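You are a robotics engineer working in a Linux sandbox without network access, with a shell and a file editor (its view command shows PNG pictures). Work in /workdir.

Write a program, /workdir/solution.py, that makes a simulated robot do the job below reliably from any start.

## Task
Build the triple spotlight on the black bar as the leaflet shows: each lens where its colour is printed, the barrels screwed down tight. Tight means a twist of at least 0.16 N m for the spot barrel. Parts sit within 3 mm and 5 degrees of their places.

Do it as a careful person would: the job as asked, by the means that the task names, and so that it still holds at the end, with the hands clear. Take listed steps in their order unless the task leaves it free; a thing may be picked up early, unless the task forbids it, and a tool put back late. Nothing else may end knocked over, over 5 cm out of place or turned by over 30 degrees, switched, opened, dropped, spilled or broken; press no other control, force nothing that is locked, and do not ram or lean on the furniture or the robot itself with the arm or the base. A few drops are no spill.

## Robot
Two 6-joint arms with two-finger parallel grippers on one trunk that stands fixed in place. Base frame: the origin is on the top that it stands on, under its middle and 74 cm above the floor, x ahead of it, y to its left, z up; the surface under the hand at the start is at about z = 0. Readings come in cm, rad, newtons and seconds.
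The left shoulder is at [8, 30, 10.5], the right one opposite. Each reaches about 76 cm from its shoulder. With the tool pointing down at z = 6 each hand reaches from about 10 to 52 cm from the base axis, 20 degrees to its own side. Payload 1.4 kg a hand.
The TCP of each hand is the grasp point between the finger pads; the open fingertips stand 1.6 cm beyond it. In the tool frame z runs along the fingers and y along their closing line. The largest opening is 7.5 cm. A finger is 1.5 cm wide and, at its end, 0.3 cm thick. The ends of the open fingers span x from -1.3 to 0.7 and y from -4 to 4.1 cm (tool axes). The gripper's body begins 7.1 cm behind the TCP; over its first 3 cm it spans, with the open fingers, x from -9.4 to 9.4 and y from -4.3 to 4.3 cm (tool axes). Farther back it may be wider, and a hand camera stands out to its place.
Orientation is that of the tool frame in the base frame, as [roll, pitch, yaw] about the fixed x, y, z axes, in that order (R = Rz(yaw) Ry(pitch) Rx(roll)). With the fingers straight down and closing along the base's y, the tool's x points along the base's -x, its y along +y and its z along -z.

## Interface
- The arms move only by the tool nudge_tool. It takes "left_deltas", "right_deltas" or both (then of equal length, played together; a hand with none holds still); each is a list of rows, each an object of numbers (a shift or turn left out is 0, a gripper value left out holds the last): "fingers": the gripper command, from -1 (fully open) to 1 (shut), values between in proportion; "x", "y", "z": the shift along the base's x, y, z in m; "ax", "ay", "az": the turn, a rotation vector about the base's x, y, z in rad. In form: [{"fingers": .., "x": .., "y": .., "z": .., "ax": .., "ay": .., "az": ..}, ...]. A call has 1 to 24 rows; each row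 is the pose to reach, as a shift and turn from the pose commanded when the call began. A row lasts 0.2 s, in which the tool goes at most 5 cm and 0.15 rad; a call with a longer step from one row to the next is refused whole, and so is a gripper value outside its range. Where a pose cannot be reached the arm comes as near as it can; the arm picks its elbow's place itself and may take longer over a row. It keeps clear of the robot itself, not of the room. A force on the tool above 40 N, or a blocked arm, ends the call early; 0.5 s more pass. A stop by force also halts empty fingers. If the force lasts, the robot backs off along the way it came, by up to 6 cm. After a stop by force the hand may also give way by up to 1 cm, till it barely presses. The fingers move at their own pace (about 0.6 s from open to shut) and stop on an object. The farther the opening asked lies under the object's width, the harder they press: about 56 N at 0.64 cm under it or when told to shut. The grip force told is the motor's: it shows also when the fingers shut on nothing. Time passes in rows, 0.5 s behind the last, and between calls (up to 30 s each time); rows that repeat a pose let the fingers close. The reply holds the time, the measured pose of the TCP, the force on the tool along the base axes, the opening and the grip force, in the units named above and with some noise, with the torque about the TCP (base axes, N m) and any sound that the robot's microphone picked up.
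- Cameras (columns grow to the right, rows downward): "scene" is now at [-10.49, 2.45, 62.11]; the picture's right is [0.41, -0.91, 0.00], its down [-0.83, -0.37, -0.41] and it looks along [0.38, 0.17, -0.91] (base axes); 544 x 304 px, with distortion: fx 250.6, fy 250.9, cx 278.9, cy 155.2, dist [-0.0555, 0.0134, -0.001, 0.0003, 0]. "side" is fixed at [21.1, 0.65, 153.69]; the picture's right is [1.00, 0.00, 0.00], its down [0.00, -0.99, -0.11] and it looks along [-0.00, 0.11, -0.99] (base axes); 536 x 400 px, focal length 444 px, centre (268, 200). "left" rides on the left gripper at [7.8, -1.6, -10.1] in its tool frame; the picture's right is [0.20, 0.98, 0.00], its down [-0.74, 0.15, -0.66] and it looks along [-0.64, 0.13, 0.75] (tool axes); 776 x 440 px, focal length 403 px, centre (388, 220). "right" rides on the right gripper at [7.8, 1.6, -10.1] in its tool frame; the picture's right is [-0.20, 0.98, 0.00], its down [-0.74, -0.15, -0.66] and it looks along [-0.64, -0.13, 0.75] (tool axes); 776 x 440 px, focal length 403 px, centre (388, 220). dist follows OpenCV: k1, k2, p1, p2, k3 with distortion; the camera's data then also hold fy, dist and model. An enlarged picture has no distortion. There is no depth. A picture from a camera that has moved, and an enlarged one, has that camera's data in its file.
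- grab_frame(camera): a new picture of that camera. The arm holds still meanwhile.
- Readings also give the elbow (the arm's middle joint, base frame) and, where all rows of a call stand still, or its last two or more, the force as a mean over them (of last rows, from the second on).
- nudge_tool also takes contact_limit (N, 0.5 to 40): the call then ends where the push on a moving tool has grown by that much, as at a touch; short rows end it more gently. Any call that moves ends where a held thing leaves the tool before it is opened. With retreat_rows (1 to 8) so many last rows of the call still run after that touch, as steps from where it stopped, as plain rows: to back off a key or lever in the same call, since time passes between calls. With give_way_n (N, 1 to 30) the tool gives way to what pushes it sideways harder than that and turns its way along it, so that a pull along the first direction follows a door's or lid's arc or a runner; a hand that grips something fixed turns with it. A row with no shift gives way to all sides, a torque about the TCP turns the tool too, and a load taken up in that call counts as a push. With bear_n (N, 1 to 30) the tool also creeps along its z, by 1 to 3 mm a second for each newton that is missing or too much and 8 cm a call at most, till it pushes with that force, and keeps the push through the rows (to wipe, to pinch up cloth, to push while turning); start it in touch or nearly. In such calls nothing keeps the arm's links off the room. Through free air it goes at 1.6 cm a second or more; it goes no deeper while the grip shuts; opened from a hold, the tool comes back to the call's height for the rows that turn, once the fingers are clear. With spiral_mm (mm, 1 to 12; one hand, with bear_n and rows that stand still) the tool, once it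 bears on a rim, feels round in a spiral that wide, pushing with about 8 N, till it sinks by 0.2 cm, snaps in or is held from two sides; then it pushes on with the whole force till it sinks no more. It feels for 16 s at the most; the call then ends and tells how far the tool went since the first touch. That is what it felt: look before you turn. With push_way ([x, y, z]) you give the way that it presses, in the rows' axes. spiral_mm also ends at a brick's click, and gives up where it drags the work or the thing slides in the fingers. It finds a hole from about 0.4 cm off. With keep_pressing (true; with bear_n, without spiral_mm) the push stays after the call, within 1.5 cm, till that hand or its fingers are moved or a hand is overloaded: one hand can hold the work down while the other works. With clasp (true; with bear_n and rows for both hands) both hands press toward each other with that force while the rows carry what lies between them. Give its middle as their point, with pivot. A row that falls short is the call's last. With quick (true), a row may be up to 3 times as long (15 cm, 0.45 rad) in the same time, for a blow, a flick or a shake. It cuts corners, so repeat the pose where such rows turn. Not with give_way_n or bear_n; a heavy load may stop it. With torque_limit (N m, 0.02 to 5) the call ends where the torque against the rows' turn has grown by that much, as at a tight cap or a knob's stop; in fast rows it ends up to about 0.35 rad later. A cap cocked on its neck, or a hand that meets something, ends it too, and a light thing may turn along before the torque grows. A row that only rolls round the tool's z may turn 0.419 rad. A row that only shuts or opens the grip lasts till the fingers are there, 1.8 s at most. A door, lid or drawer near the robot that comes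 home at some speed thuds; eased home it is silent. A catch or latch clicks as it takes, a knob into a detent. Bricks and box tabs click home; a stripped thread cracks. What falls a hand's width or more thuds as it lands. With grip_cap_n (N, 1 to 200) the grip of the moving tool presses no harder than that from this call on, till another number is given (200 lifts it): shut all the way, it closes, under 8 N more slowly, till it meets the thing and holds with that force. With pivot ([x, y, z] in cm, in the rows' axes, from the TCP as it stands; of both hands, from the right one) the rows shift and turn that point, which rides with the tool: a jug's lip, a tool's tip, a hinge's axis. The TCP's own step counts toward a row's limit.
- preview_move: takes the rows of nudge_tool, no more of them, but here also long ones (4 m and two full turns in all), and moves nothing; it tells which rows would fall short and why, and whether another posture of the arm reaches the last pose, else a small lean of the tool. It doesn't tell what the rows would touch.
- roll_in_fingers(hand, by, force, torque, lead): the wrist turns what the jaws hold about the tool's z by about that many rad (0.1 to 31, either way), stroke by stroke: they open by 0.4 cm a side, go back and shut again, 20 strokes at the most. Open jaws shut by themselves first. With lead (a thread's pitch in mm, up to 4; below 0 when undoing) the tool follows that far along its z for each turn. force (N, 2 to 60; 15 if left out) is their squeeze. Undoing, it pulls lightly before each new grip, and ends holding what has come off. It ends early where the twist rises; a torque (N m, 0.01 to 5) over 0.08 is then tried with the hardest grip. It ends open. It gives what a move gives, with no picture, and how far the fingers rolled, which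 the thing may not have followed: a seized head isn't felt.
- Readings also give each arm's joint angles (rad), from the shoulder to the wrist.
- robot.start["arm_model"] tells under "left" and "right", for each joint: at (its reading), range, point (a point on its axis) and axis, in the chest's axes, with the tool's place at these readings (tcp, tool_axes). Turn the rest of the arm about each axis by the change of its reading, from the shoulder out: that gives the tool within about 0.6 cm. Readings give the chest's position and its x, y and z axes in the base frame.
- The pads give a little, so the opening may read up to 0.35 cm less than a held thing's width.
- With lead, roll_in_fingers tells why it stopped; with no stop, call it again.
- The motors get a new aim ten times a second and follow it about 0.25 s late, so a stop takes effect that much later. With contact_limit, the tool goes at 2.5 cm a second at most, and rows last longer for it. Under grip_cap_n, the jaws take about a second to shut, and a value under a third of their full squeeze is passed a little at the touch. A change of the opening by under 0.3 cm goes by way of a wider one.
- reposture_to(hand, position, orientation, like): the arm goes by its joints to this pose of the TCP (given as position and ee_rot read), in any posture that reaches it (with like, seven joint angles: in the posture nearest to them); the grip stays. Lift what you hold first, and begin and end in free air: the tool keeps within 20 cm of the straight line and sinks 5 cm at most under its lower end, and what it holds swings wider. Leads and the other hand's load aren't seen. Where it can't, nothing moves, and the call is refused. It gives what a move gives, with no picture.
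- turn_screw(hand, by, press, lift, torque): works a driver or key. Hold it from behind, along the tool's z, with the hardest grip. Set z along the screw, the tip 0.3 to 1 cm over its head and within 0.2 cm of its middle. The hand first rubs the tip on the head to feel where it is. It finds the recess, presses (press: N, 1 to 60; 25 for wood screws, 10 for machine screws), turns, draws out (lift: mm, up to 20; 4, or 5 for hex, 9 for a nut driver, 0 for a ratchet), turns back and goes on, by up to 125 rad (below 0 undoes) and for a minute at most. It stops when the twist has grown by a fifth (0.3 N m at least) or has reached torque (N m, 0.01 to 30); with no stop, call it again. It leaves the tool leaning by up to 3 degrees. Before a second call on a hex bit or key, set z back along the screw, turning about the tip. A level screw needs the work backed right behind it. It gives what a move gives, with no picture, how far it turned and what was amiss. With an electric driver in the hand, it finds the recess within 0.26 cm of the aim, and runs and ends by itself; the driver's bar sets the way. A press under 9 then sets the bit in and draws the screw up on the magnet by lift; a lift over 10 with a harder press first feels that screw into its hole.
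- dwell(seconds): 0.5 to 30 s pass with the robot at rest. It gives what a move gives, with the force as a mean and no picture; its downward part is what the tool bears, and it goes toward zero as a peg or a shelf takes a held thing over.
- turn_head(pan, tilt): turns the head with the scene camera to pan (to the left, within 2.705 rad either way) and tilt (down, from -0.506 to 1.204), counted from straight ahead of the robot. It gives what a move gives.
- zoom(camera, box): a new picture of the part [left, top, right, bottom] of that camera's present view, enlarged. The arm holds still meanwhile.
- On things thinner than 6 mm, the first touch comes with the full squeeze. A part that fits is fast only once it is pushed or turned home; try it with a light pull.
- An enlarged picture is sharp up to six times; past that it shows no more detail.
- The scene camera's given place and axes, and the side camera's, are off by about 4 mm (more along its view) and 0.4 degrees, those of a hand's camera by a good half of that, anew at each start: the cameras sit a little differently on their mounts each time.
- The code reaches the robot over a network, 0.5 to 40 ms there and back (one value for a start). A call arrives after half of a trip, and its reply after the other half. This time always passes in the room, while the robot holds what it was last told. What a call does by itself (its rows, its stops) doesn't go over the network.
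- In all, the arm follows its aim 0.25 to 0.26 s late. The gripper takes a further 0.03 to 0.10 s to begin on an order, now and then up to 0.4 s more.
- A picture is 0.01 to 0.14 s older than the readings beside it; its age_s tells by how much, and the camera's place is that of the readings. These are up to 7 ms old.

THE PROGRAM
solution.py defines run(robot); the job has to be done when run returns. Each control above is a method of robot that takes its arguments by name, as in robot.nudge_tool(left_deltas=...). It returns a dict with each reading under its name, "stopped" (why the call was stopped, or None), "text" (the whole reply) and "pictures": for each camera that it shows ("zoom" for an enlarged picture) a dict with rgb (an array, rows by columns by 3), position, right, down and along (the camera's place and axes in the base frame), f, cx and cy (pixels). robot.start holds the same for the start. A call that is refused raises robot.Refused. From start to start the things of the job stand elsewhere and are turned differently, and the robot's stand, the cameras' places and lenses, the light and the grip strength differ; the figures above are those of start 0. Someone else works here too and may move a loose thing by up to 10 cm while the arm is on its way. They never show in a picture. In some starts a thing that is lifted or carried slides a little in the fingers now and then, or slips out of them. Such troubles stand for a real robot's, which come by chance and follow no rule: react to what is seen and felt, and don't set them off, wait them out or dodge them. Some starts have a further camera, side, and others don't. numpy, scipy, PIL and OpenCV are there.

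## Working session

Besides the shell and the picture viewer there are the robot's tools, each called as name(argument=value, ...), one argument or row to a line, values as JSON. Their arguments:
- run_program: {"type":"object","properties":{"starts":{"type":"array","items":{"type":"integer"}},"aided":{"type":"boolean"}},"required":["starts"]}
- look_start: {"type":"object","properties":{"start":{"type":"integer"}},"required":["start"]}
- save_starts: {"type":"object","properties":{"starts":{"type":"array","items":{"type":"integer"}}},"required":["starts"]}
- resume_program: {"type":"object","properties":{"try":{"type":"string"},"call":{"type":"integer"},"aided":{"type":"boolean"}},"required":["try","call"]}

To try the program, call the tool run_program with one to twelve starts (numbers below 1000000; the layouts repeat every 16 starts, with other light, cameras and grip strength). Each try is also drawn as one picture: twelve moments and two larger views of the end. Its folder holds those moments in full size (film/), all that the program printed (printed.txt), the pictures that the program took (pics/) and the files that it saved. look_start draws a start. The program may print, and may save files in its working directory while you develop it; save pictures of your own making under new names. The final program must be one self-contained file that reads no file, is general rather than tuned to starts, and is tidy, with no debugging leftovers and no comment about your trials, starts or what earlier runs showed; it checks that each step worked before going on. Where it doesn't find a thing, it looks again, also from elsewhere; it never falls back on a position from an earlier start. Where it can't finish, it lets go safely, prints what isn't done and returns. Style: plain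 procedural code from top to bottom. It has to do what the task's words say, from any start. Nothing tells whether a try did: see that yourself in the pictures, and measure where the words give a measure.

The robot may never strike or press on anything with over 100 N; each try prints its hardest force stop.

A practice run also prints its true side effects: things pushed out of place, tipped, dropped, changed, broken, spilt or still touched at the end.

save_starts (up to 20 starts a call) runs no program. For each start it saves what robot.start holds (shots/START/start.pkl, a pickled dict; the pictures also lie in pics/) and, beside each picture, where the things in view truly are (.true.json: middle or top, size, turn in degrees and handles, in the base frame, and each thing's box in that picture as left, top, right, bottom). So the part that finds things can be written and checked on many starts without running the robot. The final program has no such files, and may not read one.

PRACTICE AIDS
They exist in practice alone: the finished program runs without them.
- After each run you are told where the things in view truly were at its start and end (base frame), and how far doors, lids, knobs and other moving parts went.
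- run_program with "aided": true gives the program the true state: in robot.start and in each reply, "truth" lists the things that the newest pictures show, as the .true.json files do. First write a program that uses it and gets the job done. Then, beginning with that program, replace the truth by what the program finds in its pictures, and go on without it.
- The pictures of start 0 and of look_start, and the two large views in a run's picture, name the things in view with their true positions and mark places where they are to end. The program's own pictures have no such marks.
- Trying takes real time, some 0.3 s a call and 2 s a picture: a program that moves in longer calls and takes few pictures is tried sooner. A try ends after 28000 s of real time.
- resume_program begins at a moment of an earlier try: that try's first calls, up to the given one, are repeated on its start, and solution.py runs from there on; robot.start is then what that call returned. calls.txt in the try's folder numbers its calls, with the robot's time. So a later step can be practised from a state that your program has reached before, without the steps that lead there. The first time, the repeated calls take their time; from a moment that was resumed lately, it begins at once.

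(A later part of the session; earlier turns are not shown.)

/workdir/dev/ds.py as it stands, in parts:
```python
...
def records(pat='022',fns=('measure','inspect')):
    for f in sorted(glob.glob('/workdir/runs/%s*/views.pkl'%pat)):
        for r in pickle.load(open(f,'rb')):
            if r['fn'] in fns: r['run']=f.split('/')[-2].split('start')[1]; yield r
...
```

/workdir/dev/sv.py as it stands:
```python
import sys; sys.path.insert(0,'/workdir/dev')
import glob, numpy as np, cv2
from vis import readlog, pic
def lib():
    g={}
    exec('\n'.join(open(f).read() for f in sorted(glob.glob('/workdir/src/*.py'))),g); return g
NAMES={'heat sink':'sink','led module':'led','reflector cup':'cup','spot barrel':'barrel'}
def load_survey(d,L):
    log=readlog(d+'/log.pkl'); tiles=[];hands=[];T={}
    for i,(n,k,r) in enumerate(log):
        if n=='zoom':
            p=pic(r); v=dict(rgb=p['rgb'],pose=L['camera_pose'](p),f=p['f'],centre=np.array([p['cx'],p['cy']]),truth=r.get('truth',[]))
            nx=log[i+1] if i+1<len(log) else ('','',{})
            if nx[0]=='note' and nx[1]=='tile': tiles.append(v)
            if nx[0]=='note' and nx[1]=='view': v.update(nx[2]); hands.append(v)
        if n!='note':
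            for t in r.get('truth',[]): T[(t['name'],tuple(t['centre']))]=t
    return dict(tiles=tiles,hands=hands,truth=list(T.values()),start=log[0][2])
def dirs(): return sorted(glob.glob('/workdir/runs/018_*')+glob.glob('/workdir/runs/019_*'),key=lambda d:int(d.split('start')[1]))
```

```bash
cd /workdir; cat src/80_run.py; cat dev/trace.py dev/devlog.py; cat dev/ds.py dev/replay.py; ls dev runs
```

```text
# ---------------------------------------------------------------- the job

def get_ready(robot, world):
    """Looks at the sides of the table, which the parked arms will hide, and checks the hands' cameras."""
    world["first views"] = sweep(robot, (1.15, -1.15), (-0.29, 0.0))
    for hand in HANDS:
        for swing in (0.0, 0.35, 0.7):
            glide(robot, hand, around_shoulder(hand, swing, 22.0), 3.0)
            if calibrate_mount(robot, hand):
                break


def next_step(robot, world, kind):
    """Does the next thing for this kind of part; tells whether all of them are done."""
    for seat, stack in enumerate(world["stacks"]):
        if "barrel" in stack and not world["tight"][seat]:
            screw_down(robot, world, seat)
            return False
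    if all(kind in stack for stack in world["stacks"]):
        return True
    for _ in range(4):
        things = [thing for thing in world["loose"] if thing["kind"] == kind]
        move = choose_move(world, kind, things, HANDS)
        if approach(robot, world, move):
            break
    pick_up(robot, world, move)
    if move["spot"] is None:
        mount(robot, world, move["hand"], move["seat"])
    else:
        set_down(robot, world, move["hand"], move["spot"])
    return False


def withdraw(robot, world):
    """Takes both hands up and out of the way, the empty ones open."""
    for hand in HANDS:
        arm = ARMS[hand]
        relax(robot, hand)
        if not arm["held"] and arm["width"] < 6.0:
            set_opening(robot, hand, min(7.5, max(6.2, arm["width"] + 2.0)))
        glide(robot, hand, at_least(tool_now(hand), cruising_height(hand)), 1.0)
    for hand in HANDS:
        park(robot, world, hand)


def empty_hands(robot, world):
    """Sets whatever a hand still holds down on the bare table."""
    for hand in HANDS:
        held = ARMS[hand]["held"]
        if held:
            points, columns, options = hand_points(open_width(held["kind"])), columns_of(world, hand), []
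            for spot, yaw in itertools.product(free_spots(world, [hand]), HEADINGS):
                tool = upright(spot, yaw) @ inverse(held["pose"])
                options.append((strain(world, hand, (tool, raised(tool, 2.5)), points, columns), yaw, spot))
            cost, held["end_yaw"], spot = min(options, key=lambda option: option[0], default=(np.inf, 0.0, None))
            if cost == np.inf:
                raise Setback("there is no room to set a %s down" % held["kind"])
            set_down(robot, world, hand, spot)


def report(world):
    undone = ["%s at seat %d" % (kind, seat + 1)
              for kind in PARTS for seat, stack in enumerate(world["stacks"]) if kind not in stack]
    undone += ["tightening at seat %d" % (seat + 1) for seat, tight in enumerate(world["tight"]) if not tight]
    print("Not done: " + ", ".join(undone) if undone else "The spotlight is built and its barrels are tight.")


def run(robot):
    set_up_arms(robot)
    world = dict(loose=[], bar=None, colours=None, stacks=[[], [], []], tight=[False] * 3, setbacks=0,
                 overhang=np.full((1, 1), -10, np.float32))
    get_ready(robot, world)
    mapped = False
    for kind in PARTS:
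        while world["setbacks"] < 6:
            try:
                if not mapped:
                    withdraw(robot, world)
                    survey(robot, world)
                    empty_hands(robot, world)
                    mapped = True
                fitted = sum(map(len, world["stacks"])) + sum(world["tight"])
                if next_step(robot, world, kind):
                    break
                if sum(map(len, world["stacks"])) + sum(world["tight"]) > fitted:
                    world["setbacks"] = 0
            except (Setback, robot.Refused) as setback:
                print("Looking again, as %s." % setback)
                world["setbacks"], mapped = world["setbacks"] + 1, False
                for arm in ARMS.values():
                    arm.update(slant=np.zeros(3), rise=0.0)
    try:
        withdraw(robot, world)
        empty_hands(robot, world)
        withdraw(robot, world)
    except (Setback, robot.Refused) as setback:
        print("The hands could not be cleared, as %s." % setback)
    report(world)


# ---- dev tracing
import time as _time, traceback as _tb
np.set_printoptions(precision=2, suppress=True, linewidth=200)
_T = dict(f=open('trace.txt', 'w'), robot=None, depth=0, n=0, view=None, items=[], tag='', t0=_time.time(), simt=0)
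def _log(*a): print('%4d' % (_T['robot']._n if _T['robot'] else 0), ' ' * _T['depth'], *a, file=_T['f'], flush=True)
def _pv(T): return np.r_[T[:3, 3] * 10, np.degrees(turn_vector(T))].round(1)
def _bias(h): return np.r_[np.degrees(ARMS[h]['slant']), ARMS[h]['rise'] * 10].round(1)
def _flush():
    if _T['view'] is not None:
        im = _T['view']['rgb'][:, :, ::-1].copy()
        for key, (px, c) in _T['items'].items():
            col = (0, 255, 0) if key == 'bar' else (0, 0, 255)
            for q in px: cv2.circle(im, (int(q[0] * 16 - 8), int(q[1] * 16 - 8)), 18, col, -1, cv2.LINE_AA, 4)
        cv2.putText(im, ' '.join('%s %.2f' % (k, c) for k, (p, c) in _T['items'].items()), (3, 34), 0, .6, (0, 255, 255), 2)
        cv2.imwrite('o%04d.jpg' % _T['vn'], im, [cv2.IMWRITE_JPEG_QUALITY, 85])
    _T['view'] = None
_fit0 = fit_edges
def fit_edges(view, group, placed, spread, blockers=(), reach=0.25):
    P, c = _fit0(view, group, placed, spread, blockers, reach)
    if _T['view'] is not view: _flush(); _T.update(view=view, items={}, vn=_T['robot']._n)
    _T['items'][group[0][0]] = (project(view, visible_edges(view, group, P, blockers)[:, :3]), c)
    _T.setdefault('confs', []).append('%s %.2f' % (group[0][0], c))
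    return P, c
def _confs():
    s = ','.join(_T.get('confs', [])); _T['confs'] = []; return '[' + s + ']'
def _wrap(name, before=None, after=None):
    fn = globals()[name]
    def w(*a, **k):
        pre = before(*a, **k) if before else None
        if isinstance(pre, str): _log(name, pre)
        _T['depth'] += 1
        try: r = fn(*a, **k)
        except Setback as e:
            _log('!!', name, e, _confs()); _flush(); raise
        finally: _T['depth'] -= 1
        if after: _log(name, *after(r, pre, *a, **k))
        return r
    globals()[name] = w
def _said(r): return [l for l in r['text'].split('\n') if l and not l.startswith(('left_', 'right_', 'left j', 'right j', 'chest', 'head', 'time', 'Picture', 'picture'))]
_send0 = send
def send(robot, hand, commands, **o):
    r = _send0(robot, hand, commands, **o); _T['simt'] = r['time']
    s = _said(r)
    if r['stopped'] or s or 'torque_limit' in o: _log('send', hand, o, 'F', r[hand + '_force'], 'M', r[hand + '_wrist_torque'], r['stopped'] or '', s or '')
    return r
_wrap('survey', lambda *a: '', lambda r, p, robot, w: (_confs(), w['colours'], _pv(w['bar']), [(t['kind'], *t['pose'][:2, 3].round().astype(int).tolist()) for t in w['loose']], dict(missing(w))))
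_wrap('calibrate_mount', None, lambda r, p, robot, h: (h, r, _confs()))
_wrap('approach', lambda robot, w, m: '%s %s at %s seat %d spot %s cost %.1f tilt %g head %.2f->%.2f  t=%.0f real=%.0f' % (m['hand'], label(m['thing']), m['thing']['pose'][:2, 3].round(1), m['seat'], m['spot'], m['cost'], m['tilt'], m['heading'], m['end_heading'], _T['simt'], _time.time() - _T['t0']), lambda r, *a: (r,))
_wrap('sight_loose', lambda robot, h, t, *a: t['pose'].copy(), lambda r, p, robot, h, t, *a: (r, _confs(), 'change', _pv(inverse(p) @ t['pose']), 'bias', _bias(h)))
_wrap('grip', None, lambda r, p, robot, h, *k: (r, ARMS[h]['width']))
_wrap('measure', lambda robot, w, h, *a: (w['bar'].copy(), ARMS[h]['held']['pose'].copy()), lambda r, p, robot, w, h, *a: (_confs(), 'rel', _pv(r), 'inhand', _pv(inverse(p[1]) @ ARMS[h]['held']['pose']), 'bar', _pv(inverse(p[0]) @ w['bar'])[:2], 'bias', _bias(h)))
_wrap('inspect', None, lambda r, p, robot, w, h, seat, kind, *a: (_confs(), _pv(pose((-SEATS[seat], 0, -PARTS[kind]['seat'])) @ r), 'bias', _bias(h)))
_wrap('sink_by', lambda robot, h, d, **k: tool_now(h)[2, 3], lambda r, p, robot, h, d, **k: ('%.2f went %.2f' % (d, p - tool_now(h)[2, 3]), 'F', r[h + '_force']))
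for _n in ('pick_up', 'mount', 'set_down', 'screw_down', 'withdraw'): _wrap(_n, lambda *a: '')
_wrap('plan_strokes', None, lambda r, *a: (r[0], r[1], len(r[2])))
_wrap('stroke', None, lambda r, p, robot, h, g, snug: (snug, r, [(t['yaw'], t['centre'][2]) for t in robot._last.get('truth', []) if t['name'] == 'spot barrel' and t['centre'][2] > 4]))
_run0 = run
def run(robot):
    robot = _Log(robot); _T['robot'] = robot
    try: _run0(robot)
    except Exception: _log(_tb.format_exc()); raise
    finally: _flush(); _log('end t=%.0f real=%.0f' % (_T['simt'], _time.time() - _T['t0']))


class _Log:
    def __init__(self, robot):
        import pickle
        self._r = robot; self.start = robot.start; self.Refused = robot.Refused
        self._f = open('log.pkl', 'wb'); self._p = pickle; self._n = 0
        self._put('start', {}, robot.start)
    def _put(self, name, kw, r):
        q = dict(r)
        if 'pictures' in q:
            q['pictures'] = {k: dict(v, rgb=cv2.imencode('.jpg', v['rgb'][:, :, ::-1], [cv2.IMWRITE_JPEG_QUALITY, 97, cv2.IMWRITE_JPEG_SAMPLING_FACTOR, cv2.IMWRITE_JPEG_SAMPLING_FACTOR_444])[1]) for k, v in q['pictures'].items()}
        self._p.dump((name, kw, q), self._f); self._f.flush()
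    def note(self, tag, **kw):
        self._p.dump(('note', tag, kw), self._f); self._f.flush()
    def __getattr__(self, name):
        fn = getattr(self._r, name)
        def call(**kw):
            import time; t = time.time(); r = fn(**kw); self._n += 1; self._last = r; self._put(name, kw, dict(r, real=(t, time.time()))); return r
        return call
import pickle,glob,copy,numpy as np,cv2,sys
sys.path.insert(0,'/workdir/dev')
from sv import lib
cv2.setNumThreads(1)
NAMES={'heat sink':'sink','led module':'led','reflector cup':'cup','spot barrel':'barrel','amber lens':'lens','white lens':'lens','blue lens':'lens'}
def records(pat='022',fns=('measure','inspect')):
    for f in sorted(glob.glob('/workdir/runs/%s*/views.pkl'%pat)):
        for r in pickle.load(open(f,'rb')):
            if r['fn'] in fns: r['run']=f.split('/')[-2].split('start')[1]; yield r
def restore(L,r):
    L['ARMS'].clear(); L['ARMS'].update(copy.deepcopy(r['arms']))
    v=dict(copy.deepcopy(r['view']),rgb=cv2.imread(r['png'])[:,:,::-1].copy())
    return copy.deepcopy(r['world']),v
def true_stacks(r):
    b=[t for t in r['truth'] if t['name']=='ceiling bar']
    return b[0] if b else None
def draw(L,v,groups,text=''):
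    im=v['rgb'][:,:,::-1].copy()
    for edges,col in groups:
        for q in L['project'](v,edges[:,:3]): cv2.circle(im,(int(q[0]*16-8),int(q[1]*16-8)),18,col,-1,cv2.LINE_AA,4)
    cv2.putText(im,text,(3,20),0,.6,(0,255,255),2); return im
def sheet(ims,cols,name='/tmp/m.png',w=620):
    ims=[cv2.resize(i,(w,int(w*i.shape[0]/i.shape[1])),interpolation=cv2.INTER_AREA) for i in ims]
    h=max(i.shape[0] for i in ims); ims=[np.pad(i,((0,h-i.shape[0]),(0,0),(0,0))) for i in ims]
    ims+=[0*ims[0]]*(-len(ims)%cols)
    cv2.imwrite(name,np.vstack([np.hstack(ims[i:i+cols]) for i in range(0,len(ims),cols)]))
"""Replays a logged run through its own solution.py and dumps the state at each hand picture."""
import sys, os, copy, pickle, time, inspect as insp
sys.path.insert(0,'/workdir/dev')
import numpy as np, cv2
cv2.setNumThreads(1)
from vis import readlog
d=sys.argv[1].rstrip('/'); log=[e for e in readlog(d+'/log.pkl') if e[0]!='note']
src=open(d+'/solution.py').read(); src=src[:src.index('class _Log:')]
g={}; exec(compile(src,'old','exec'),g)
import glob
pics=sorted([f for f in glob.glob(d+'/pics/*.png') if not os.path.basename(f).startswith('000_')],key=lambda f:int(os.path.basename(f).split('_')[0]))
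PIC={i:f for i,f in zip([i for i,e in enumerate(log) if i and e[2].get('pictures')],pics)}
class End(BaseException): pass
class Fake:
    class Refused(Exception): pass
    def __init__(s): s.n=0; s.start=s.reply(0); s.bad=0
    def reply(s,i):
        r=dict(log[i][2]); 
        if 'pictures' in r:
            r['pictures']={k:dict(v,rgb=cv2.imread(PIC[i] if i else '%s/pics/000_%s.png'%(d,k))[:,:,::-1].copy()) for k,v in r['pictures'].items()}
        return r
    def __getattr__(s,name):
        def call(**kw):
            s.n+=1
            if s.n>=len(log): raise End()
            if log[s.n][0]!=name: print('diverged at',s.n,name,log[s.n][0]); raise End()
            if name=='zoom' and kw['box']!=log[s.n][1]['box']: s.bad+=1
            return s.reply(s.n)
        return call
R=Fake(); W={}; out=[]
gr=g['get_ready']
def get_ready(robot,world): W['w']=world; gr(robot,world)
g['get_ready']=get_ready
hv=g['hand_view']
def hand_view(robot,hand,*a):
    v=hv(robot,hand,*a); f=sys._getframe(1); loc=f.f_locals
    w={k:x for k,x in W['w'].items() if k not in('first views','overhang')}
    out.append(copy.deepcopy(dict(n=R.n,png=os.path.abspath(PIC[R.n]),hand=hand,fn=f.f_code.co_name,caller=f.f_back.f_code.co_name,view={k:x for k,x in v.items() if k!='rgb'},arms=g['ARMS'],world=w,
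        args={k:loc[k] for k in('seat','reach','kind','local','thing','spread') if k in loc},truth=log[R.n][2].get('truth',[]))))
    return v
g['hand_view']=hand_view
t=time.time()
try: g['run'](R)
except End: pass
except Exception as e: print('exception',repr(e))
pickle.dump(out,open(d+'/views.pkl','wb')); print(d,'calls',R.n,'of',len(log),'box mismatches',R.bad,'views',len(out),'cpu',round(time.time()-t))
dev:
a1.py
a2.py
a3.py
a4.py
a5.py
arm.py
b1.py
b2.py
b3.py
base.py
cal1.pkl
ctx.sh
det.py
devlog.py
dims.py
dims2.py
ds.py
e1.py
e2.py
e3.py
e4.py
e5.py
fing.py
ins.py
kin.py
m1.py
pv.py
pv2.py
pv3.py
pv4.py
replay.py
sp.py
sv.py
t1.py
t2.py
t3.py
t4.py
t5.py
t6.py
t7.py
t8.py
t8b.py
trace.py
trk.py
truth.py
vis.py
x1.py
x2.py
x3.py
x4.py
x5.py
x6.py
x7.py

runs:
002_start9
003_start9
004_start9
005_start9
006_start4
006_start9
007_start9
008_start0
008_start25
008_start9
009_start0
009_start9
010_start9
011_start9
012_start9
013_start9
014_start9
015_start9
016_start9
017_start0
017_start1
017_start2
017_start3
018_start16
018_start17
018_start18
018_start19
018_start20
018_start21
018_start22
018_start23
018_start24
018_start25
018_start26
018_start27
019_start28
019_start29
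019_start30
019_start31
020_start32
021_start33
021_start37
021_start38
021_start39
021_start40
021_start42
022_start49
022_start50
022_start51
022_start52
022_start53
022_start54
022_start57
022_start58
022_start59
022_start61
022_start62
022_start63
023_start49
023_start50
023_start51
023_start52
023_start53
023_start54
```

View /workdir/start0/pics/000_scene.png

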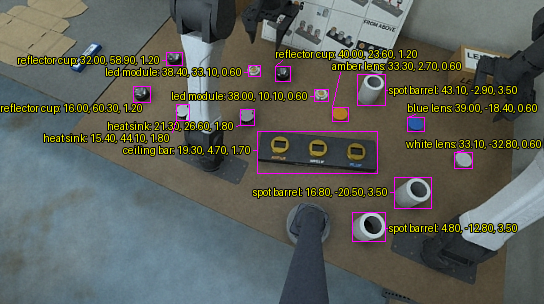

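```bash
cd /workdir; cat dev/b1.py; cat dev/b2.py; cat dev/t7.py; cat dev/sv.py; cat dev/ctx.sh; ls runs/022_start49; ls shots
```

```text
from ds import *
import collections,time
L=lib(); globals().update({k:v for k,v in L.items() if not k.startswith('__')})
R=[r for r in records() if r['fn']=='measure']
print(len(R),collections.Counter((r['arms'][r['hand']]['held']['kind'],r['args']['reach']) for r in R))
res=[]; t=time.time()
for r in R:
    if r['args']['reach']>1: continue
    w,v=restore(L,r); h=r['hand']; held=ARMS[h]['held']; kind=held['kind']; seat=r['args']['seat']
    try:
        P=sight_held(h,v); tool0=v['tool'].copy()
        if not sight_bar(w,h,v,seat,0.3,assembly(w),[(kind,P)]): continue
    except Setback: continue
    P=v['tool']@held['pose']
    res.append(dict(run=r['run'],n=r['n'],kind=kind,colour=held['colour'],seat=seat,bar=w['bar'],part=P,view={k:x for k,x in v.items() if k not in('rgb',)},png=r['png'],truth=r['truth'],stacks=w['stacks']))
pickle.dump(res,open('/tmp/b1.pkl','wb')); print(len(res),time.time()-t)
from ds import *
import collections
L=lib(); globals().update({k:v for k,v in L.items() if not k.startswith('__')})
res=pickle.load(open(sys.argv[1] if len(sys.argv)>1 else '/tmp/b1.pkl','rb'))
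H={'sink':1.8,'led':.6,'cup':1.15,'lens':.6,'barrel':3.5}
S=collections.defaultdict(list)
for r in res:
    tb=[t for t in r['truth'] if t['name']=='ceiling bar']
    c=carry(r['part'],(0,0,H[r['kind']]))
    tp=[t for t in r['truth'] if NAMES.get(t['name'])==r['kind']]
    if not tb or not tp: continue
    tp=min(tp,key=lambda t:np.linalg.norm(np.array(t['centre'])-c)); 
    if np.linalg.norm(np.array(tp['centre'])-c)>4: continue
    yaw=np.radians(tb[0]['yaw']); yaw+=np.pi*np.round(wrapped(yaw_of(r['bar'])-yaw)/np.pi)
    B=upright(np.array(tb[0]['centre'])*[1,1,0],yaw)
    e=r['bar'][:3,:3]@(carry(inverse(r['bar']),c)-carry(inverse(B),tp['centre']))
    f=unit((c-r['view']['pose'][:3,3])*[1,1,0])
    S[r['kind'],r['colour']].append((int(r['run']),e@f,e@np.cross(UP,f),e[2],r['seat']))
for k,v in S.items():
    v=np.array(v); print(k,len(v),'mean fwd/side/z mm',(v[:,1:4].mean(0)*10).round(2),'sd',(v[:,1:4].std(0)*10).round(2))
    print('   z by run/seat',[round(float(v[(v[:,0]==a)&(v[:,4]==s),3].mean()*10),1) for a in np.unique(v[:,0]) for s in range(3) if ((v[:,0]==a)&(v[:,4]==s)).sum()>1])
from sv import *
import pickle,time
L=lib(); globals().update(L); np.set_printoptions(precision=1,suppress=True,linewidth=200)
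for h,y in(('left',30),('right',-30)): ARMS[h]=dict(shoulder=np.array([6,y,10.5]),slant=np.zeros(3),rise=0.,held=None)
D=pickle.load(open('/tmp/surveys.pkl','rb'))
for s in [int(a) for a in sys.argv[1:]] or D:
    S=D[s]; t0=time.time()
    w=dict(loose=[],stacks=[[],[],[]],setbacks=0,overhang=overhang_map(S['tiles']),colours=['amber','white','blue'])
    for t in S['truth']:
        P=upright([*t['centre'][:2],0],np.radians(t.get('yaw',0)))
        if t['name']=='ceiling bar': w['bar']=P
        elif (t['name'] in NAMES or t['name'].endswith('lens')) and t['centre'][:2]!=[43.8,-28.0]: w['loose'].append(dict(kind=NAMES.get(t['name'],'lens'),colour=t['name'].split()[0] if t['name'].endswith('lens') else None,pose=P,relays=0))
    line=''
    try:
      for kind in PARTS:
        line+=' |%s'%kind[:3]
        while any(kind not in st for st in w['stacks']):
            m=choose_move(w,kind,[t for t in w['loose'] if t['kind']==kind],HANDS); th=m['thing']
            line+=' %s%d%s:%.1f/%g'%(m['hand'][0],m['seat'],'' if m['spot'] is None else '>%s'%m['spot'][:2].astype(int),m['cost'],m['tilt'])
            if m['spot'] is None: w['stacks'][m['seat']].append(kind); w['loose']=[t for t in w['loose'] if t is not th]
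            else: th['pose']=upright(m['spot'],yaw_of(th['pose'])+m['end_heading']-m['heading']); th['relays']+=1
    except Setback as e: line+=' FAIL %s %s'%(e,[t['pose'][:2,3] for t in w['loose'] if t['kind']==kind])
    print(s,'%.0fs'%(time.time()-t0),line,flush=True)
import sys; sys.path.insert(0,'/workdir/dev')
import glob, numpy as np, cv2
from vis import readlog, pic
def lib():
    g={}
    exec('\n'.join(open(f).read() for f in sorted(glob.glob('/workdir/src/*.py'))),g); return g
NAMES={'heat sink':'sink','led module':'led','reflector cup':'cup','spot barrel':'barrel'}
def load_survey(d,L):
    log=readlog(d+'/log.pkl'); tiles=[];hands=[];T={}
    for i,(n,k,r) in enumerate(log):
        if n=='zoom':
            p=pic(r); v=dict(rgb=p['rgb'],pose=L['camera_pose'](p),f=p['f'],centre=np.array([p['cx'],p['cy']]),truth=r.get('truth',[]))
            nx=log[i+1] if i+1<len(log) else ('','',{})
            if nx[0]=='note' and nx[1]=='tile': tiles.append(v)
            if nx[0]=='note' and nx[1]=='view': v.update(nx[2]); hands.append(v)
        if n!='note':
            for t in r.get('truth',[]): T[(t['name'],tuple(t['centre']))]=t
    return dict(tiles=tiles,hands=hands,truth=list(T.values()),start=log[0][2])
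def dirs(): return sorted(glob.glob('/workdir/runs/018_*')+glob.glob('/workdir/runs/019_*'),key=lambda d:int(d.split('start')[1]))
#!/bin/bash
# ctx.sh dir from to [width]
awk -v a=$2 -v b=$3 '$1>=a && $1<=b' /workdir/runs/$1/trace.txt | grep -v "send.*\['stops so far[^']*'\]$" | cut -c1-${4:-190}
calls.txt
film
film.png
log.pkl
o0008.jpg
o0010.jpg
o0039.jpg
o0048.jpg
o0050.jpg
o0052.jpg
o0054.jpg
o0059.jpg
o0061.jpg
o0063.jpg
o0065.jpg
o0067.jpg
o0069.jpg
o0073.jpg
o0077.jpg
o0079.jpg
o0081.jpg
o0083.jpg
o0088.jpg
o0090.jpg
o0092.jpg
o0094.jpg
o0096.jpg
o0098.jpg
o0100.jpg
o0104.jpg
o0107.jpg
o0109.jpg
o0111.jpg
o0113.jpg
o0115.jpg
o0117.jpg
o0150.jpg
o0154.jpg
o0156.jpg
o0158.jpg
o0160.jpg
o0162.jpg
o0164.jpg
o0170.jpg
o0172.jpg
o0174.jpg
o0176.jpg
o0178.jpg
o0182.jpg
o0186.jpg
o0188.jpg
o0190.jpg
o0192.jpg
o0196.jpg
o0198.jpg
o0200.jpg
o0202.jpg
o0204.jpg
o0206.jpg
o0210.jpg
o0213.jpg
o0217.jpg
o0219.jpg
o0221.jpg
o0225.jpg
o0227.jpg
o0229.jpg
o0231.jpg
o0233.jpg
o0237.jpg
o0244.jpg
o0246.jpg
o0248.jpg
o0250.jpg
o0255.jpg
o0257.jpg
o0259.jpg
o0261.jpg
o0263.jpg
o0265.jpg
o0267.jpg
o0271.jpg
o0275.jpg
o0277.jpg
o0279.jpg
o0281.jpg
o0285.jpg
o0287.jpg
o0289.jpg
o0291.jpg
o0293.jpg
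o0295.jpg
o0299.jpg
o0304.jpg
o0306.jpg
o0308.jpg
o0310.jpg
o0314.jpg
o0316.jpg
o0318.jpg
o0320.jpg
o0322.jpg
o0324.jpg
o0328.jpg
o0333.jpg
o0335.jpg
o0337.jpg
o0342.jpg
o0344.jpg
o0346.jpg
o0348.jpg
o0350.jpg
o0354.jpg
o0359.jpg
o0361.jpg
o0363.jpg
o0367.jpg
o0369.jpg
o0371.jpg
o0373.jpg
o0375.jpg
o0377.jpg
o0379.jpg
o0383.jpg
o0386.jpg
o0388.jpg
o0390.jpg
o0392.jpg
o0394.jpg
o0396.jpg
o0400.jpg
o0402.jpg
o0403.jpg
o0405.jpg
o0407.jpg
o0409.jpg
o0411.jpg
o0415.jpg
o0418.jpg
o0420.jpg
o0422.jpg
o0424.jpg
o0430.jpg
o0432.jpg
o0434.jpg
o0436.jpg
o0438.jpg
o0440.jpg
o0442.jpg
o0444.jpg
o0448.jpg
o0450.jpg
o0452.jpg
o0454.jpg
o0456.jpg
o0458.jpg
o0460.jpg
o0464.jpg
o0468.jpg
o0470.jpg
o0472.jpg
o0474.jpg
o0478.jpg
o0480.jpg
o0482.jpg
o0484.jpg
o0486.jpg
o0488.jpg
o0490.jpg
o0492.jpg
o0496.jpg
o0499.jpg
o0501.jpg
o0509.jpg
o0517.jpg
o0525.jpg
o0533.jpg
o0541.jpg
o0549.jpg
o0557.jpg
o0558.jpg
o0587.jpg
o0590.jpg
o0592.jpg
o0594.jpg
o0602.jpg
o0603.jpg
o0632.jpg
o0635.jpg
o0637.jpg
o0639.jpg
o0647.jpg
o0654.jpg
o0659.jpg
o0661.jpg
o0663.jpg
o0665.jpg
o0671.jpg
o0673.jpg
o0675.jpg
o0677.jpg
o0679.jpg
o0681.jpg
o0683.jpg
o0685.jpg
o0687.jpg
o0689.jpg
o0691.jpg
o0693.jpg
o0697.jpg
o0699.jpg
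o0701.jpg
o0703.jpg
o0711.jpg
o0719.jpg
o0727.jpg
o0735.jpg
o0743.jpg
o0751.jpg
o0758.jpg
o0765.jpg
o0769.jpg
o0771.jpg
o0773.jpg
o0778.jpg
o0780.jpg
o0782.jpg
o0784.jpg
o0786.jpg
o0788.jpg
o0790.jpg
o0792.jpg
o0796.jpg
o0801.jpg
o0802.jpg
o0830.jpg
o0833.jpg
o0835.jpg
o0837.jpg
o0845.jpg
o0853.jpg
o0861.jpg
o0869.jpg
o0877.jpg
o0885.jpg
o0893.jpg
o0899.jpg
pics
printed.txt
solution.py
trace.txt
views.pkl
0
1
10
11
12
13
14
15
2
3
4
5
6
7
8
9
```

```bash
cd /workdir/dev; cat b3.py; cat > c1.py <<'E'
from ds import *
import collections,time
L=lib(); globals().update({k:v for k,v in L.items() if not k.startswith('__')})
np.set_printoptions(precision=1,suppress=True,linewidth=200)
R=[r for r in records() if r['args']['reach']>1]
print(len(R),collections.Counter((r['fn'],r['caller']) for r in R))
r=R[0]; print(r['truth'][:4]); print(r['view'])
E
OMP_NUM_THREADS=1 python3 c1.py
```

```text
from ds import *
import collections
L=lib(); globals().update({k:v for k,v in L.items() if not k.startswith('__')})
res=pickle.load(open('/tmp/b1.pkl','rb'))
def named(kind,eye):
    if kind=='bar':
        e=bar_edges(eye); out=[]
        for s in range(3): out+=[('collar top',e[6*s]),('collar foot',e[6*s+1]),('pocket',np.vstack(e[6*s+2:6*s+6]))]
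        return out+[('long',e[18]),('end',e[19]),('long',e[20]),('end',e[21])]
    return [('ring%s'%(r,),circle(*r)) for r in PARTS[kind]['rings']]+[('flank%s'%(s,),flanks(*s,eye)) for s in PARTS[kind]['solids']]+([('key',np.vstack(keyed_edges(kind,eye)))] if kind in KEYED else [])
S=collections.defaultdict(list)
for r in res[::2]:
    v=dict(r['view'],rgb=cv2.imread(r['png'])[:,:,::-1].copy()); eye=v['pose'][:3,3]
    image=cv2.GaussianBlur(np.sqrt(v['rgb'].astype(np.float32)),(0,0),1.0)
    w=dict(stacks=r['stacks']); G=[(k,r['bar']@l) for k,l in assembly(w)]
    own=[s for k,m in G for s in solids_of(k,m)]; oth=solids_of(r['kind'],r['part'])
    for gi,(k,m) in enumerate(G+[(r['kind'],r['part'])]):
        held=gi==len(G); seat=int(round(carry(inverse(r['bar']),m[:3,3])[0]/10))+1
        top='held' if held else '' if k=='bar' else 'top' if r['stacks'][seat][-1]==k else 'under'
        for name,rows in named(k,carry(inverse(m),eye)):
            E=np.c_[carry(m,rows[:,:3]),rows[:,3:]@m[:3,:3].T]; P=E[:,:3]
            un=(hidden(P,eye,oth,-.04) if held else hidden(P,eye,own,-0.04)|hidden(P,eye,oth,0.12))|behind_fingers(v,P)
            E=E[~un&in_frame(v,project(v,P))]
            if len(E)<2: continue
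            px,nr=edge_pixels(v,E); sc=pixels_per_cm(v,E[:,:3].mean(0))
            off,cl=edge_offsets(image,px,nr,max(2,0.04*sc)); ok=(cl>.25)&(np.abs(off)<0.6*max(2,.04*sc))
            off2,cl2=edge_offsets(image,px,nr,max(3,0.12*sc))
            near=((E[:,:2]-(m[:2,3] if k!='bar' else E[:,:2].mean(0)))@unit(eye[:2]-m[:2,3]))>0
            up=np.sign(nr@unit(project(v,E[:,:3].mean(0)+UP*.1)-project(v,E[:,:3].mean(0))))
            for side,mk in (('near',near),('far',~near)) if 'ring' in name or 'collar' in name else (('',near|~near),):
                if mk.sum(): S[k,top,name,side].append((mk.sum(),ok[mk].sum(),(cl2[mk]>.25).sum(),np.median((off2*up)[mk&(cl2>.25)])/sc*10 if (mk&(cl2>.25)).sum()>2 else np.nan))
for k in sorted(S):
    a=np.array(S[k],float)
    if a[:,0].sum()>300: print('%-52s n %6d conf %.2f clear %.2f  off up mm %5.2f sd %.2f'%(' '.join(k),a[:,0].sum(),a[:,1].sum()/a[:,0].sum(),a[:,2].sum()/a[:,0].sum(),np.nanmedian(a[:,3]),np.nanstd(a[:,3])))
223 Counter({('measure', 'mount'): 161, ('inspect', 'screw_down'): 32, ('measure', 'line_up'): 18, ('inspect', 'mount'): 6, ('measure', 'slip_over'): 4, ('measure', 'slide_in'): 2})
[{'name': 'ceiling bar', 'centre': [26.9, -1.8, 1.7], 'size': [31.0, 8.5, 3.4], 'yaw': -92.0, 'tilt': 0, 'foot_top_z': [0.0, 3.4]}, {'name': 'heat sink', 'centre': [39.0, 4.7, 1.8], 'size': [4.2, 4.2, 3.6], 'yaw': -116.0, 'tilt': 0, 'foot_top_z': [0.0, 3.6]}, {'name': 'led module', 'centre': [45.0, 37.8, 0.6], 'size': [4.0, 4.0, 1.2], 'yaw': -84.0, 'tilt': 0, 'foot_top_z': [0.0, 1.2]}, {'name': 'reflector cup', 'centre': [37.6, -11.0, 1.2], 'size': [4.4, 4.4, 2.3], 'yaw': 57.0, 'tilt': 0, 'foot_top_z': [0.0, 2.3]}]
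{'pose': array([[ 0.6,  0.6,  0.5, 21.1],
       [ 0.8, -0.5, -0.4,  2.4],
       [-0. ,  0.7, -0.8, 20.1],
       [ 0. ,  0. ,  0. ,  1. ]]), 'f': 403.4, 'centre': array([388., 220.]), 'tool': array([[-0.6,  0.8,  0. , 27.3],
       [ 0.8,  0.6, -0. , -2.5],
       [-0. ,  0. , -1. ,  9.9],
       [ 0. ,  0. ,  0. ,  1. ]]), 'width': 4.06}
```

```bash
cd /workdir/dev; ls -la /tmp/b1.pkl; OMP_NUM_THREADS=1 python3 b3.py
```

```text
-rw-r--r-- 1 agent agent 2747375 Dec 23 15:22 /tmp/b1.pkl
bar  collar foot far                                 n   6023 conf 0.73 clear 0.99  off up mm -0.00 sd 0.22
bar  collar foot near                                n   7788 conf 0.83 clear 1.00  off up mm  0.06 sd 0.22
bar  collar top far                                  n   6217 conf 0.75 clear 0.98  off up mm  0.01 sd 0.23
bar  collar top near                                 n   8085 conf 0.77 clear 0.97  off up mm -0.03 sd 0.20
bar  end                                             n   2697 conf 0.85 clear 0.99  off up mm  0.03 sd 0.30
bar  long                                            n   8593 conf 0.75 clear 0.94  off up mm -0.05 sd 0.36
bar  pocket                                          n    624 conf 0.96 clear 1.00  off up mm -0.03 sd 0.06
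barrel held flank(2.8, 0.0, 7.0)                     n    770 conf 0.86 clear 0.99  off up mm -0.11 sd 0.09
barrel held ring(1.9, 7.0) far                       n   2150 conf 0.64 clear 0.93  off up mm  0.30 sd 0.10
barrel held ring(1.9, 7.0) near                      n   2162 conf 0.85 clear 1.00  off up mm -0.23 sd 0.07
barrel held ring(2.72, 7.0) far                      n   2152 conf 0.94 clear 0.99  off up mm -0.04 sd 0.09
barrel held ring(2.72, 7.0) near                     n   2160 conf 0.71 clear 0.87  off up mm  0.23 sd 0.06
barrel held ring(2.8, 0.0) near                      n   1977 conf 0.96 clear 0.99  off up mm -0.00 sd 0.03
barrel held ring(2.8, 6.9) far                       n    343 conf 0.76 clear 1.00  off up mm -0.19 sd 0.13
barrel held ring(2.8, 6.9) near                      n   2160 conf 0.91 clear 0.99  off up mm  0.00 sd 0.02
barrel top flank(2.8, 0.0, 7.0)                      n    347 conf 0.85 clear 0.99  off up mm -0.01 sd 0.17
barrel top ring(1.9, 7.0) far                        n   1045 conf 0.95 clear 1.00  off up mm  0.12 sd 0.10
barrel top ring(1.9, 7.0) near                       n   1065 conf 0.86 clear 0.99  off up mm -0.16 sd 0.16
barrel top ring(2.72, 7.0) far                       n   1009 conf 0.91 clear 1.00  off up mm -0.03 sd 0.15
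barrel top ring(2.72, 7.0) near                      n   1018 conf 0.48 clear 0.81  off up mm  0.07 sd 0.54
barrel top ring(2.8, 0.0) near                       n    877 conf 0.90 clear 0.98  off up mm  0.15 sd 0.24
barrel top ring(2.8, 6.9) near                       n   1016 conf 0.94 clear 1.00  off up mm -0.03 sd 0.14
cup held flank(2.2, 0.5, 2.3)                        n    710 conf 0.79 clear 0.98  off up mm -0.02 sd 0.11
cup held ring(1.96, 2.3) far                         n   1986 conf 1.00 clear 1.00  off up mm  0.04 sd 0.03
cup held ring(1.96, 2.3) near                        n   1990 conf 0.95 clear 0.98  off up mm  0.03 sd 0.02
cup held ring(2.2, 0.5) near                         n   1892 conf 0.60 clear 0.98  off up mm  0.18 sd 0.15
cup held ring(2.2, 2.3) far                          n   1985 conf 0.95 clear 1.00  off up mm -0.03 sd 0.03
cup held ring(2.2, 2.3) near                         n   1991 conf 0.78 clear 0.89  off up mm -0.07 sd 0.03
cup top flank(2.2, 0.5, 2.3)                         n    681 conf 0.57 clear 0.86  off up mm  0.05 sd 0.28
cup top ring(1.96, 2.3) near                         n    683 conf 0.69 clear 0.97  off up mm  0.05 sd 0.21
cup top ring(2.2, 0.5) near                          n   3587 conf 0.56 clear 0.95  off up mm  0.02 sd 0.30
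cup top ring(2.2, 2.3) near                          n   1529 conf 0.53 clear 0.81  off up mm -0.02 sd 0.27
cup under flank(2.2, 0.5, 2.3)                       n    722 conf 0.63 clear 0.96  off up mm  0.11 sd 0.34
cup under ring(2.2, 0.5) near                        n   2773 conf 0.50 clear 0.96  off up mm  0.17 sd 0.34
cup under ring(2.2, 2.3) near                        n   2018 conf 0.82 clear 0.97  off up mm -0.07 sd 0.26
led held flank(1.35, 0.6, 1.2)                       n    840 conf 0.93 clear 1.00  off up mm -0.03 sd 0.02
led held flank(2.0, 0.0, 0.6)                        n    840 conf 0.54 clear 1.00  off up mm  0.20 sd 0.08
led held key                                         n   3061 conf 0.77 clear 0.97  off up mm -0.00 sd 0.03
led held ring(1.04, 1.2) far                         n   2354 conf 0.77 clear 0.91  off up mm  0.02 sd 0.07
led held ring(1.04, 1.2) near                        n   2350 conf 0.88 clear 1.00  off up mm  0.03 sd 0.02
led held ring(1.35, 0.6) near                        n   2352 conf 0.79 clear 0.87  off up mm -0.02 sd 0.02
led held ring(1.35, 1.2) far                         n   2352 conf 0.88 clear 0.96  off up mm  0.00 sd 0.02
led held ring(1.35, 1.2) near                        n   2352 conf 0.81 clear 0.86  off up mm -0.03 sd 0.01
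led held ring(2.0, 0.0) near                         n   2290 conf 0.81 clear 0.97  off up mm  0.01 sd 0.09
led held ring(2.0, 0.6) far                          n   2282 conf 0.80 clear 0.97  off up mm -0.03 sd 0.02
led held ring(2.0, 0.6) near                         n   2350 conf 0.80 clear 0.93  off up mm  0.01 sd 0.02
led top flank(2.0, 0.0, 0.6)                         n    343 conf 0.57 clear 1.00  off up mm -0.07 sd 0.33
led top key                                          n   1022 conf 0.73 clear 0.99  off up mm -0.03 sd 0.27
led top ring(1.04, 1.2) near                         n    365 conf 0.89 clear 1.00  off up mm  0.06 sd 0.09
led top ring(1.35, 0.6) near                         n    521 conf 0.81 clear 0.93  off up mm -0.03 sd 0.10
led top ring(1.35, 1.2) near                         n    381 conf 0.93 clear 0.94  off up mm -0.04 sd 0.06
led top ring(2.0, 0.0) near                          n   2160 conf 0.49 clear 0.95  off up mm -0.30 sd 0.35
led top ring(2.0, 0.6) near                          n   1508 conf 0.67 clear 0.91  off up mm -0.02 sd 0.22
led under flank(2.0, 0.0, 0.6)                       n    690 conf 0.50 clear 0.98  off up mm  0.01 sd 0.42
led under key                                        n   2932 conf 0.56 clear 0.97  off up mm -0.03 sd 0.28
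led under ring(2.0, 0.0) near                        n   6266 conf 0.53 clear 0.97  off up mm -0.36 sd 0.31
led under ring(2.0, 0.6) near                        n   4753 conf 0.57 clear 0.97  off up mm  0.12 sd 0.35
lens held flank(2.2, 0.4, 1.2)                       n   1040 conf 0.61 clear 1.00  off up mm  0.23 sd 0.09
lens held ring(2.12, 1.2) far                        n   2913 conf 0.93 clear 1.00  off up mm  0.03 sd 0.04
lens held ring(2.12, 1.2) near                       n   2911 conf 0.85 clear 0.98  off up mm  0.02 sd 0.19
lens held ring(2.2, 0.4) near                        n   2753 conf 0.90 clear 1.00  off up mm -0.03 sd 0.04
lens held ring(2.2, 1.115) far                       n   2324 conf 0.80 clear 1.00  off up mm -0.10 sd 0.06
lens held ring(2.2, 1.115) near                      n   2911 conf 0.90 clear 1.00  off up mm -0.00 sd 0.04
lens top flank(2.2, 0.4, 1.2)                        n    640 conf 0.75 clear 0.95  off up mm  0.05 sd 0.32
lens top ring(2.12, 1.2) far                         n   1552 conf 0.81 clear 0.98  off up mm  0.04 sd 0.23
lens top ring(2.12, 1.2) near                        n   1838 conf 0.47 clear 0.92  off up mm -0.32 sd 0.45
lens top ring(2.2, 0.4) near                         n   2018 conf 0.82 clear 0.97  off up mm -0.07 sd 0.26
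lens top ring(2.2, 1.115) far                        n    723 conf 0.83 clear 0.96  off up mm -0.05 sd 0.25
lens top ring(2.2, 1.115) near                       n   1856 conf 0.84 clear 0.98  off up mm  0.06 sd 0.17
sink held flank(2.1, 1.0, 2.8)                       n    970 conf 0.65 clear 1.00  off up mm  0.21 sd 0.09
sink held key                                        n   2328 conf 0.86 clear 1.00  off up mm  0.02 sd 0.06
sink held ring(2.04, 2.8) far                        n   2708 conf 0.91 clear 0.99  off up mm  0.02 sd 0.04
sink held ring(2.04, 2.8) near                       n   2724 conf 0.84 clear 1.00  off up mm -0.21 sd 0.30
sink held ring(2.1, 1.0) near                        n   2603 conf 0.81 clear 1.00  off up mm  0.03 sd 0.06
sink held ring(2.1, 2.6) near                        n   2723 conf 0.33 clear 1.00  off up mm  0.45 sd 0.14
sink held ring(2.1, 2.74) far                        n   2709 conf 0.84 clear 1.00  off up mm -0.03 sd 0.04
sink held ring(2.1, 2.74) near                       n   2723 conf 0.87 clear 1.00  off up mm  0.01 sd 0.09
sink top flank(2.1, 1.0, 2.8)                        n   1007 conf 0.68 clear 1.00  off up mm  0.04 sd 0.19
sink top key                                         n    600 conf 0.70 clear 0.99  off up mm  0.11 sd 0.31
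sink top ring(2.04, 2.8) near                        n   2144 conf 0.47 clear 0.97  off up mm -0.64 sd 0.26
sink top ring(2.1, 1.0) near                         n   3683 conf 0.73 clear 1.00  off up mm  0.09 sd 0.15
sink top ring(2.1, 2.6) near                         n   2691 conf 0.45 clear 1.00  off up mm  0.43 sd 0.39
sink top ring(2.1, 2.74) near                        n   2475 conf 0.84 clear 1.00  off up mm -0.04 sd 0.18
sink under flank(2.1, 1.0, 2.8)                      n   3391 conf 0.67 clear 0.99  off up mm  0.05 sd 0.22
sink under ring(2.04, 2.8) near                      n   8742 conf 0.53 clear 0.99  off up mm -0.43 sd 0.34
sink under ring(2.1, 1.0) near                       n  10545 conf 0.68 clear 0.99  off up mm  0.11 sd 0.24
sink under ring(2.1, 2.6) near                       n   9408 conf 0.49 clear 0.98  off up mm  0.30 sd 0.30
sink under ring(2.1, 2.74) far                       n    320 conf 0.64 clear 0.98  off up mm  0.02 sd 0.29
sink under ring(2.1, 2.74) near                      n   9214 conf 0.70 clear 0.99  off up mm  0.00 sd 0.26
```

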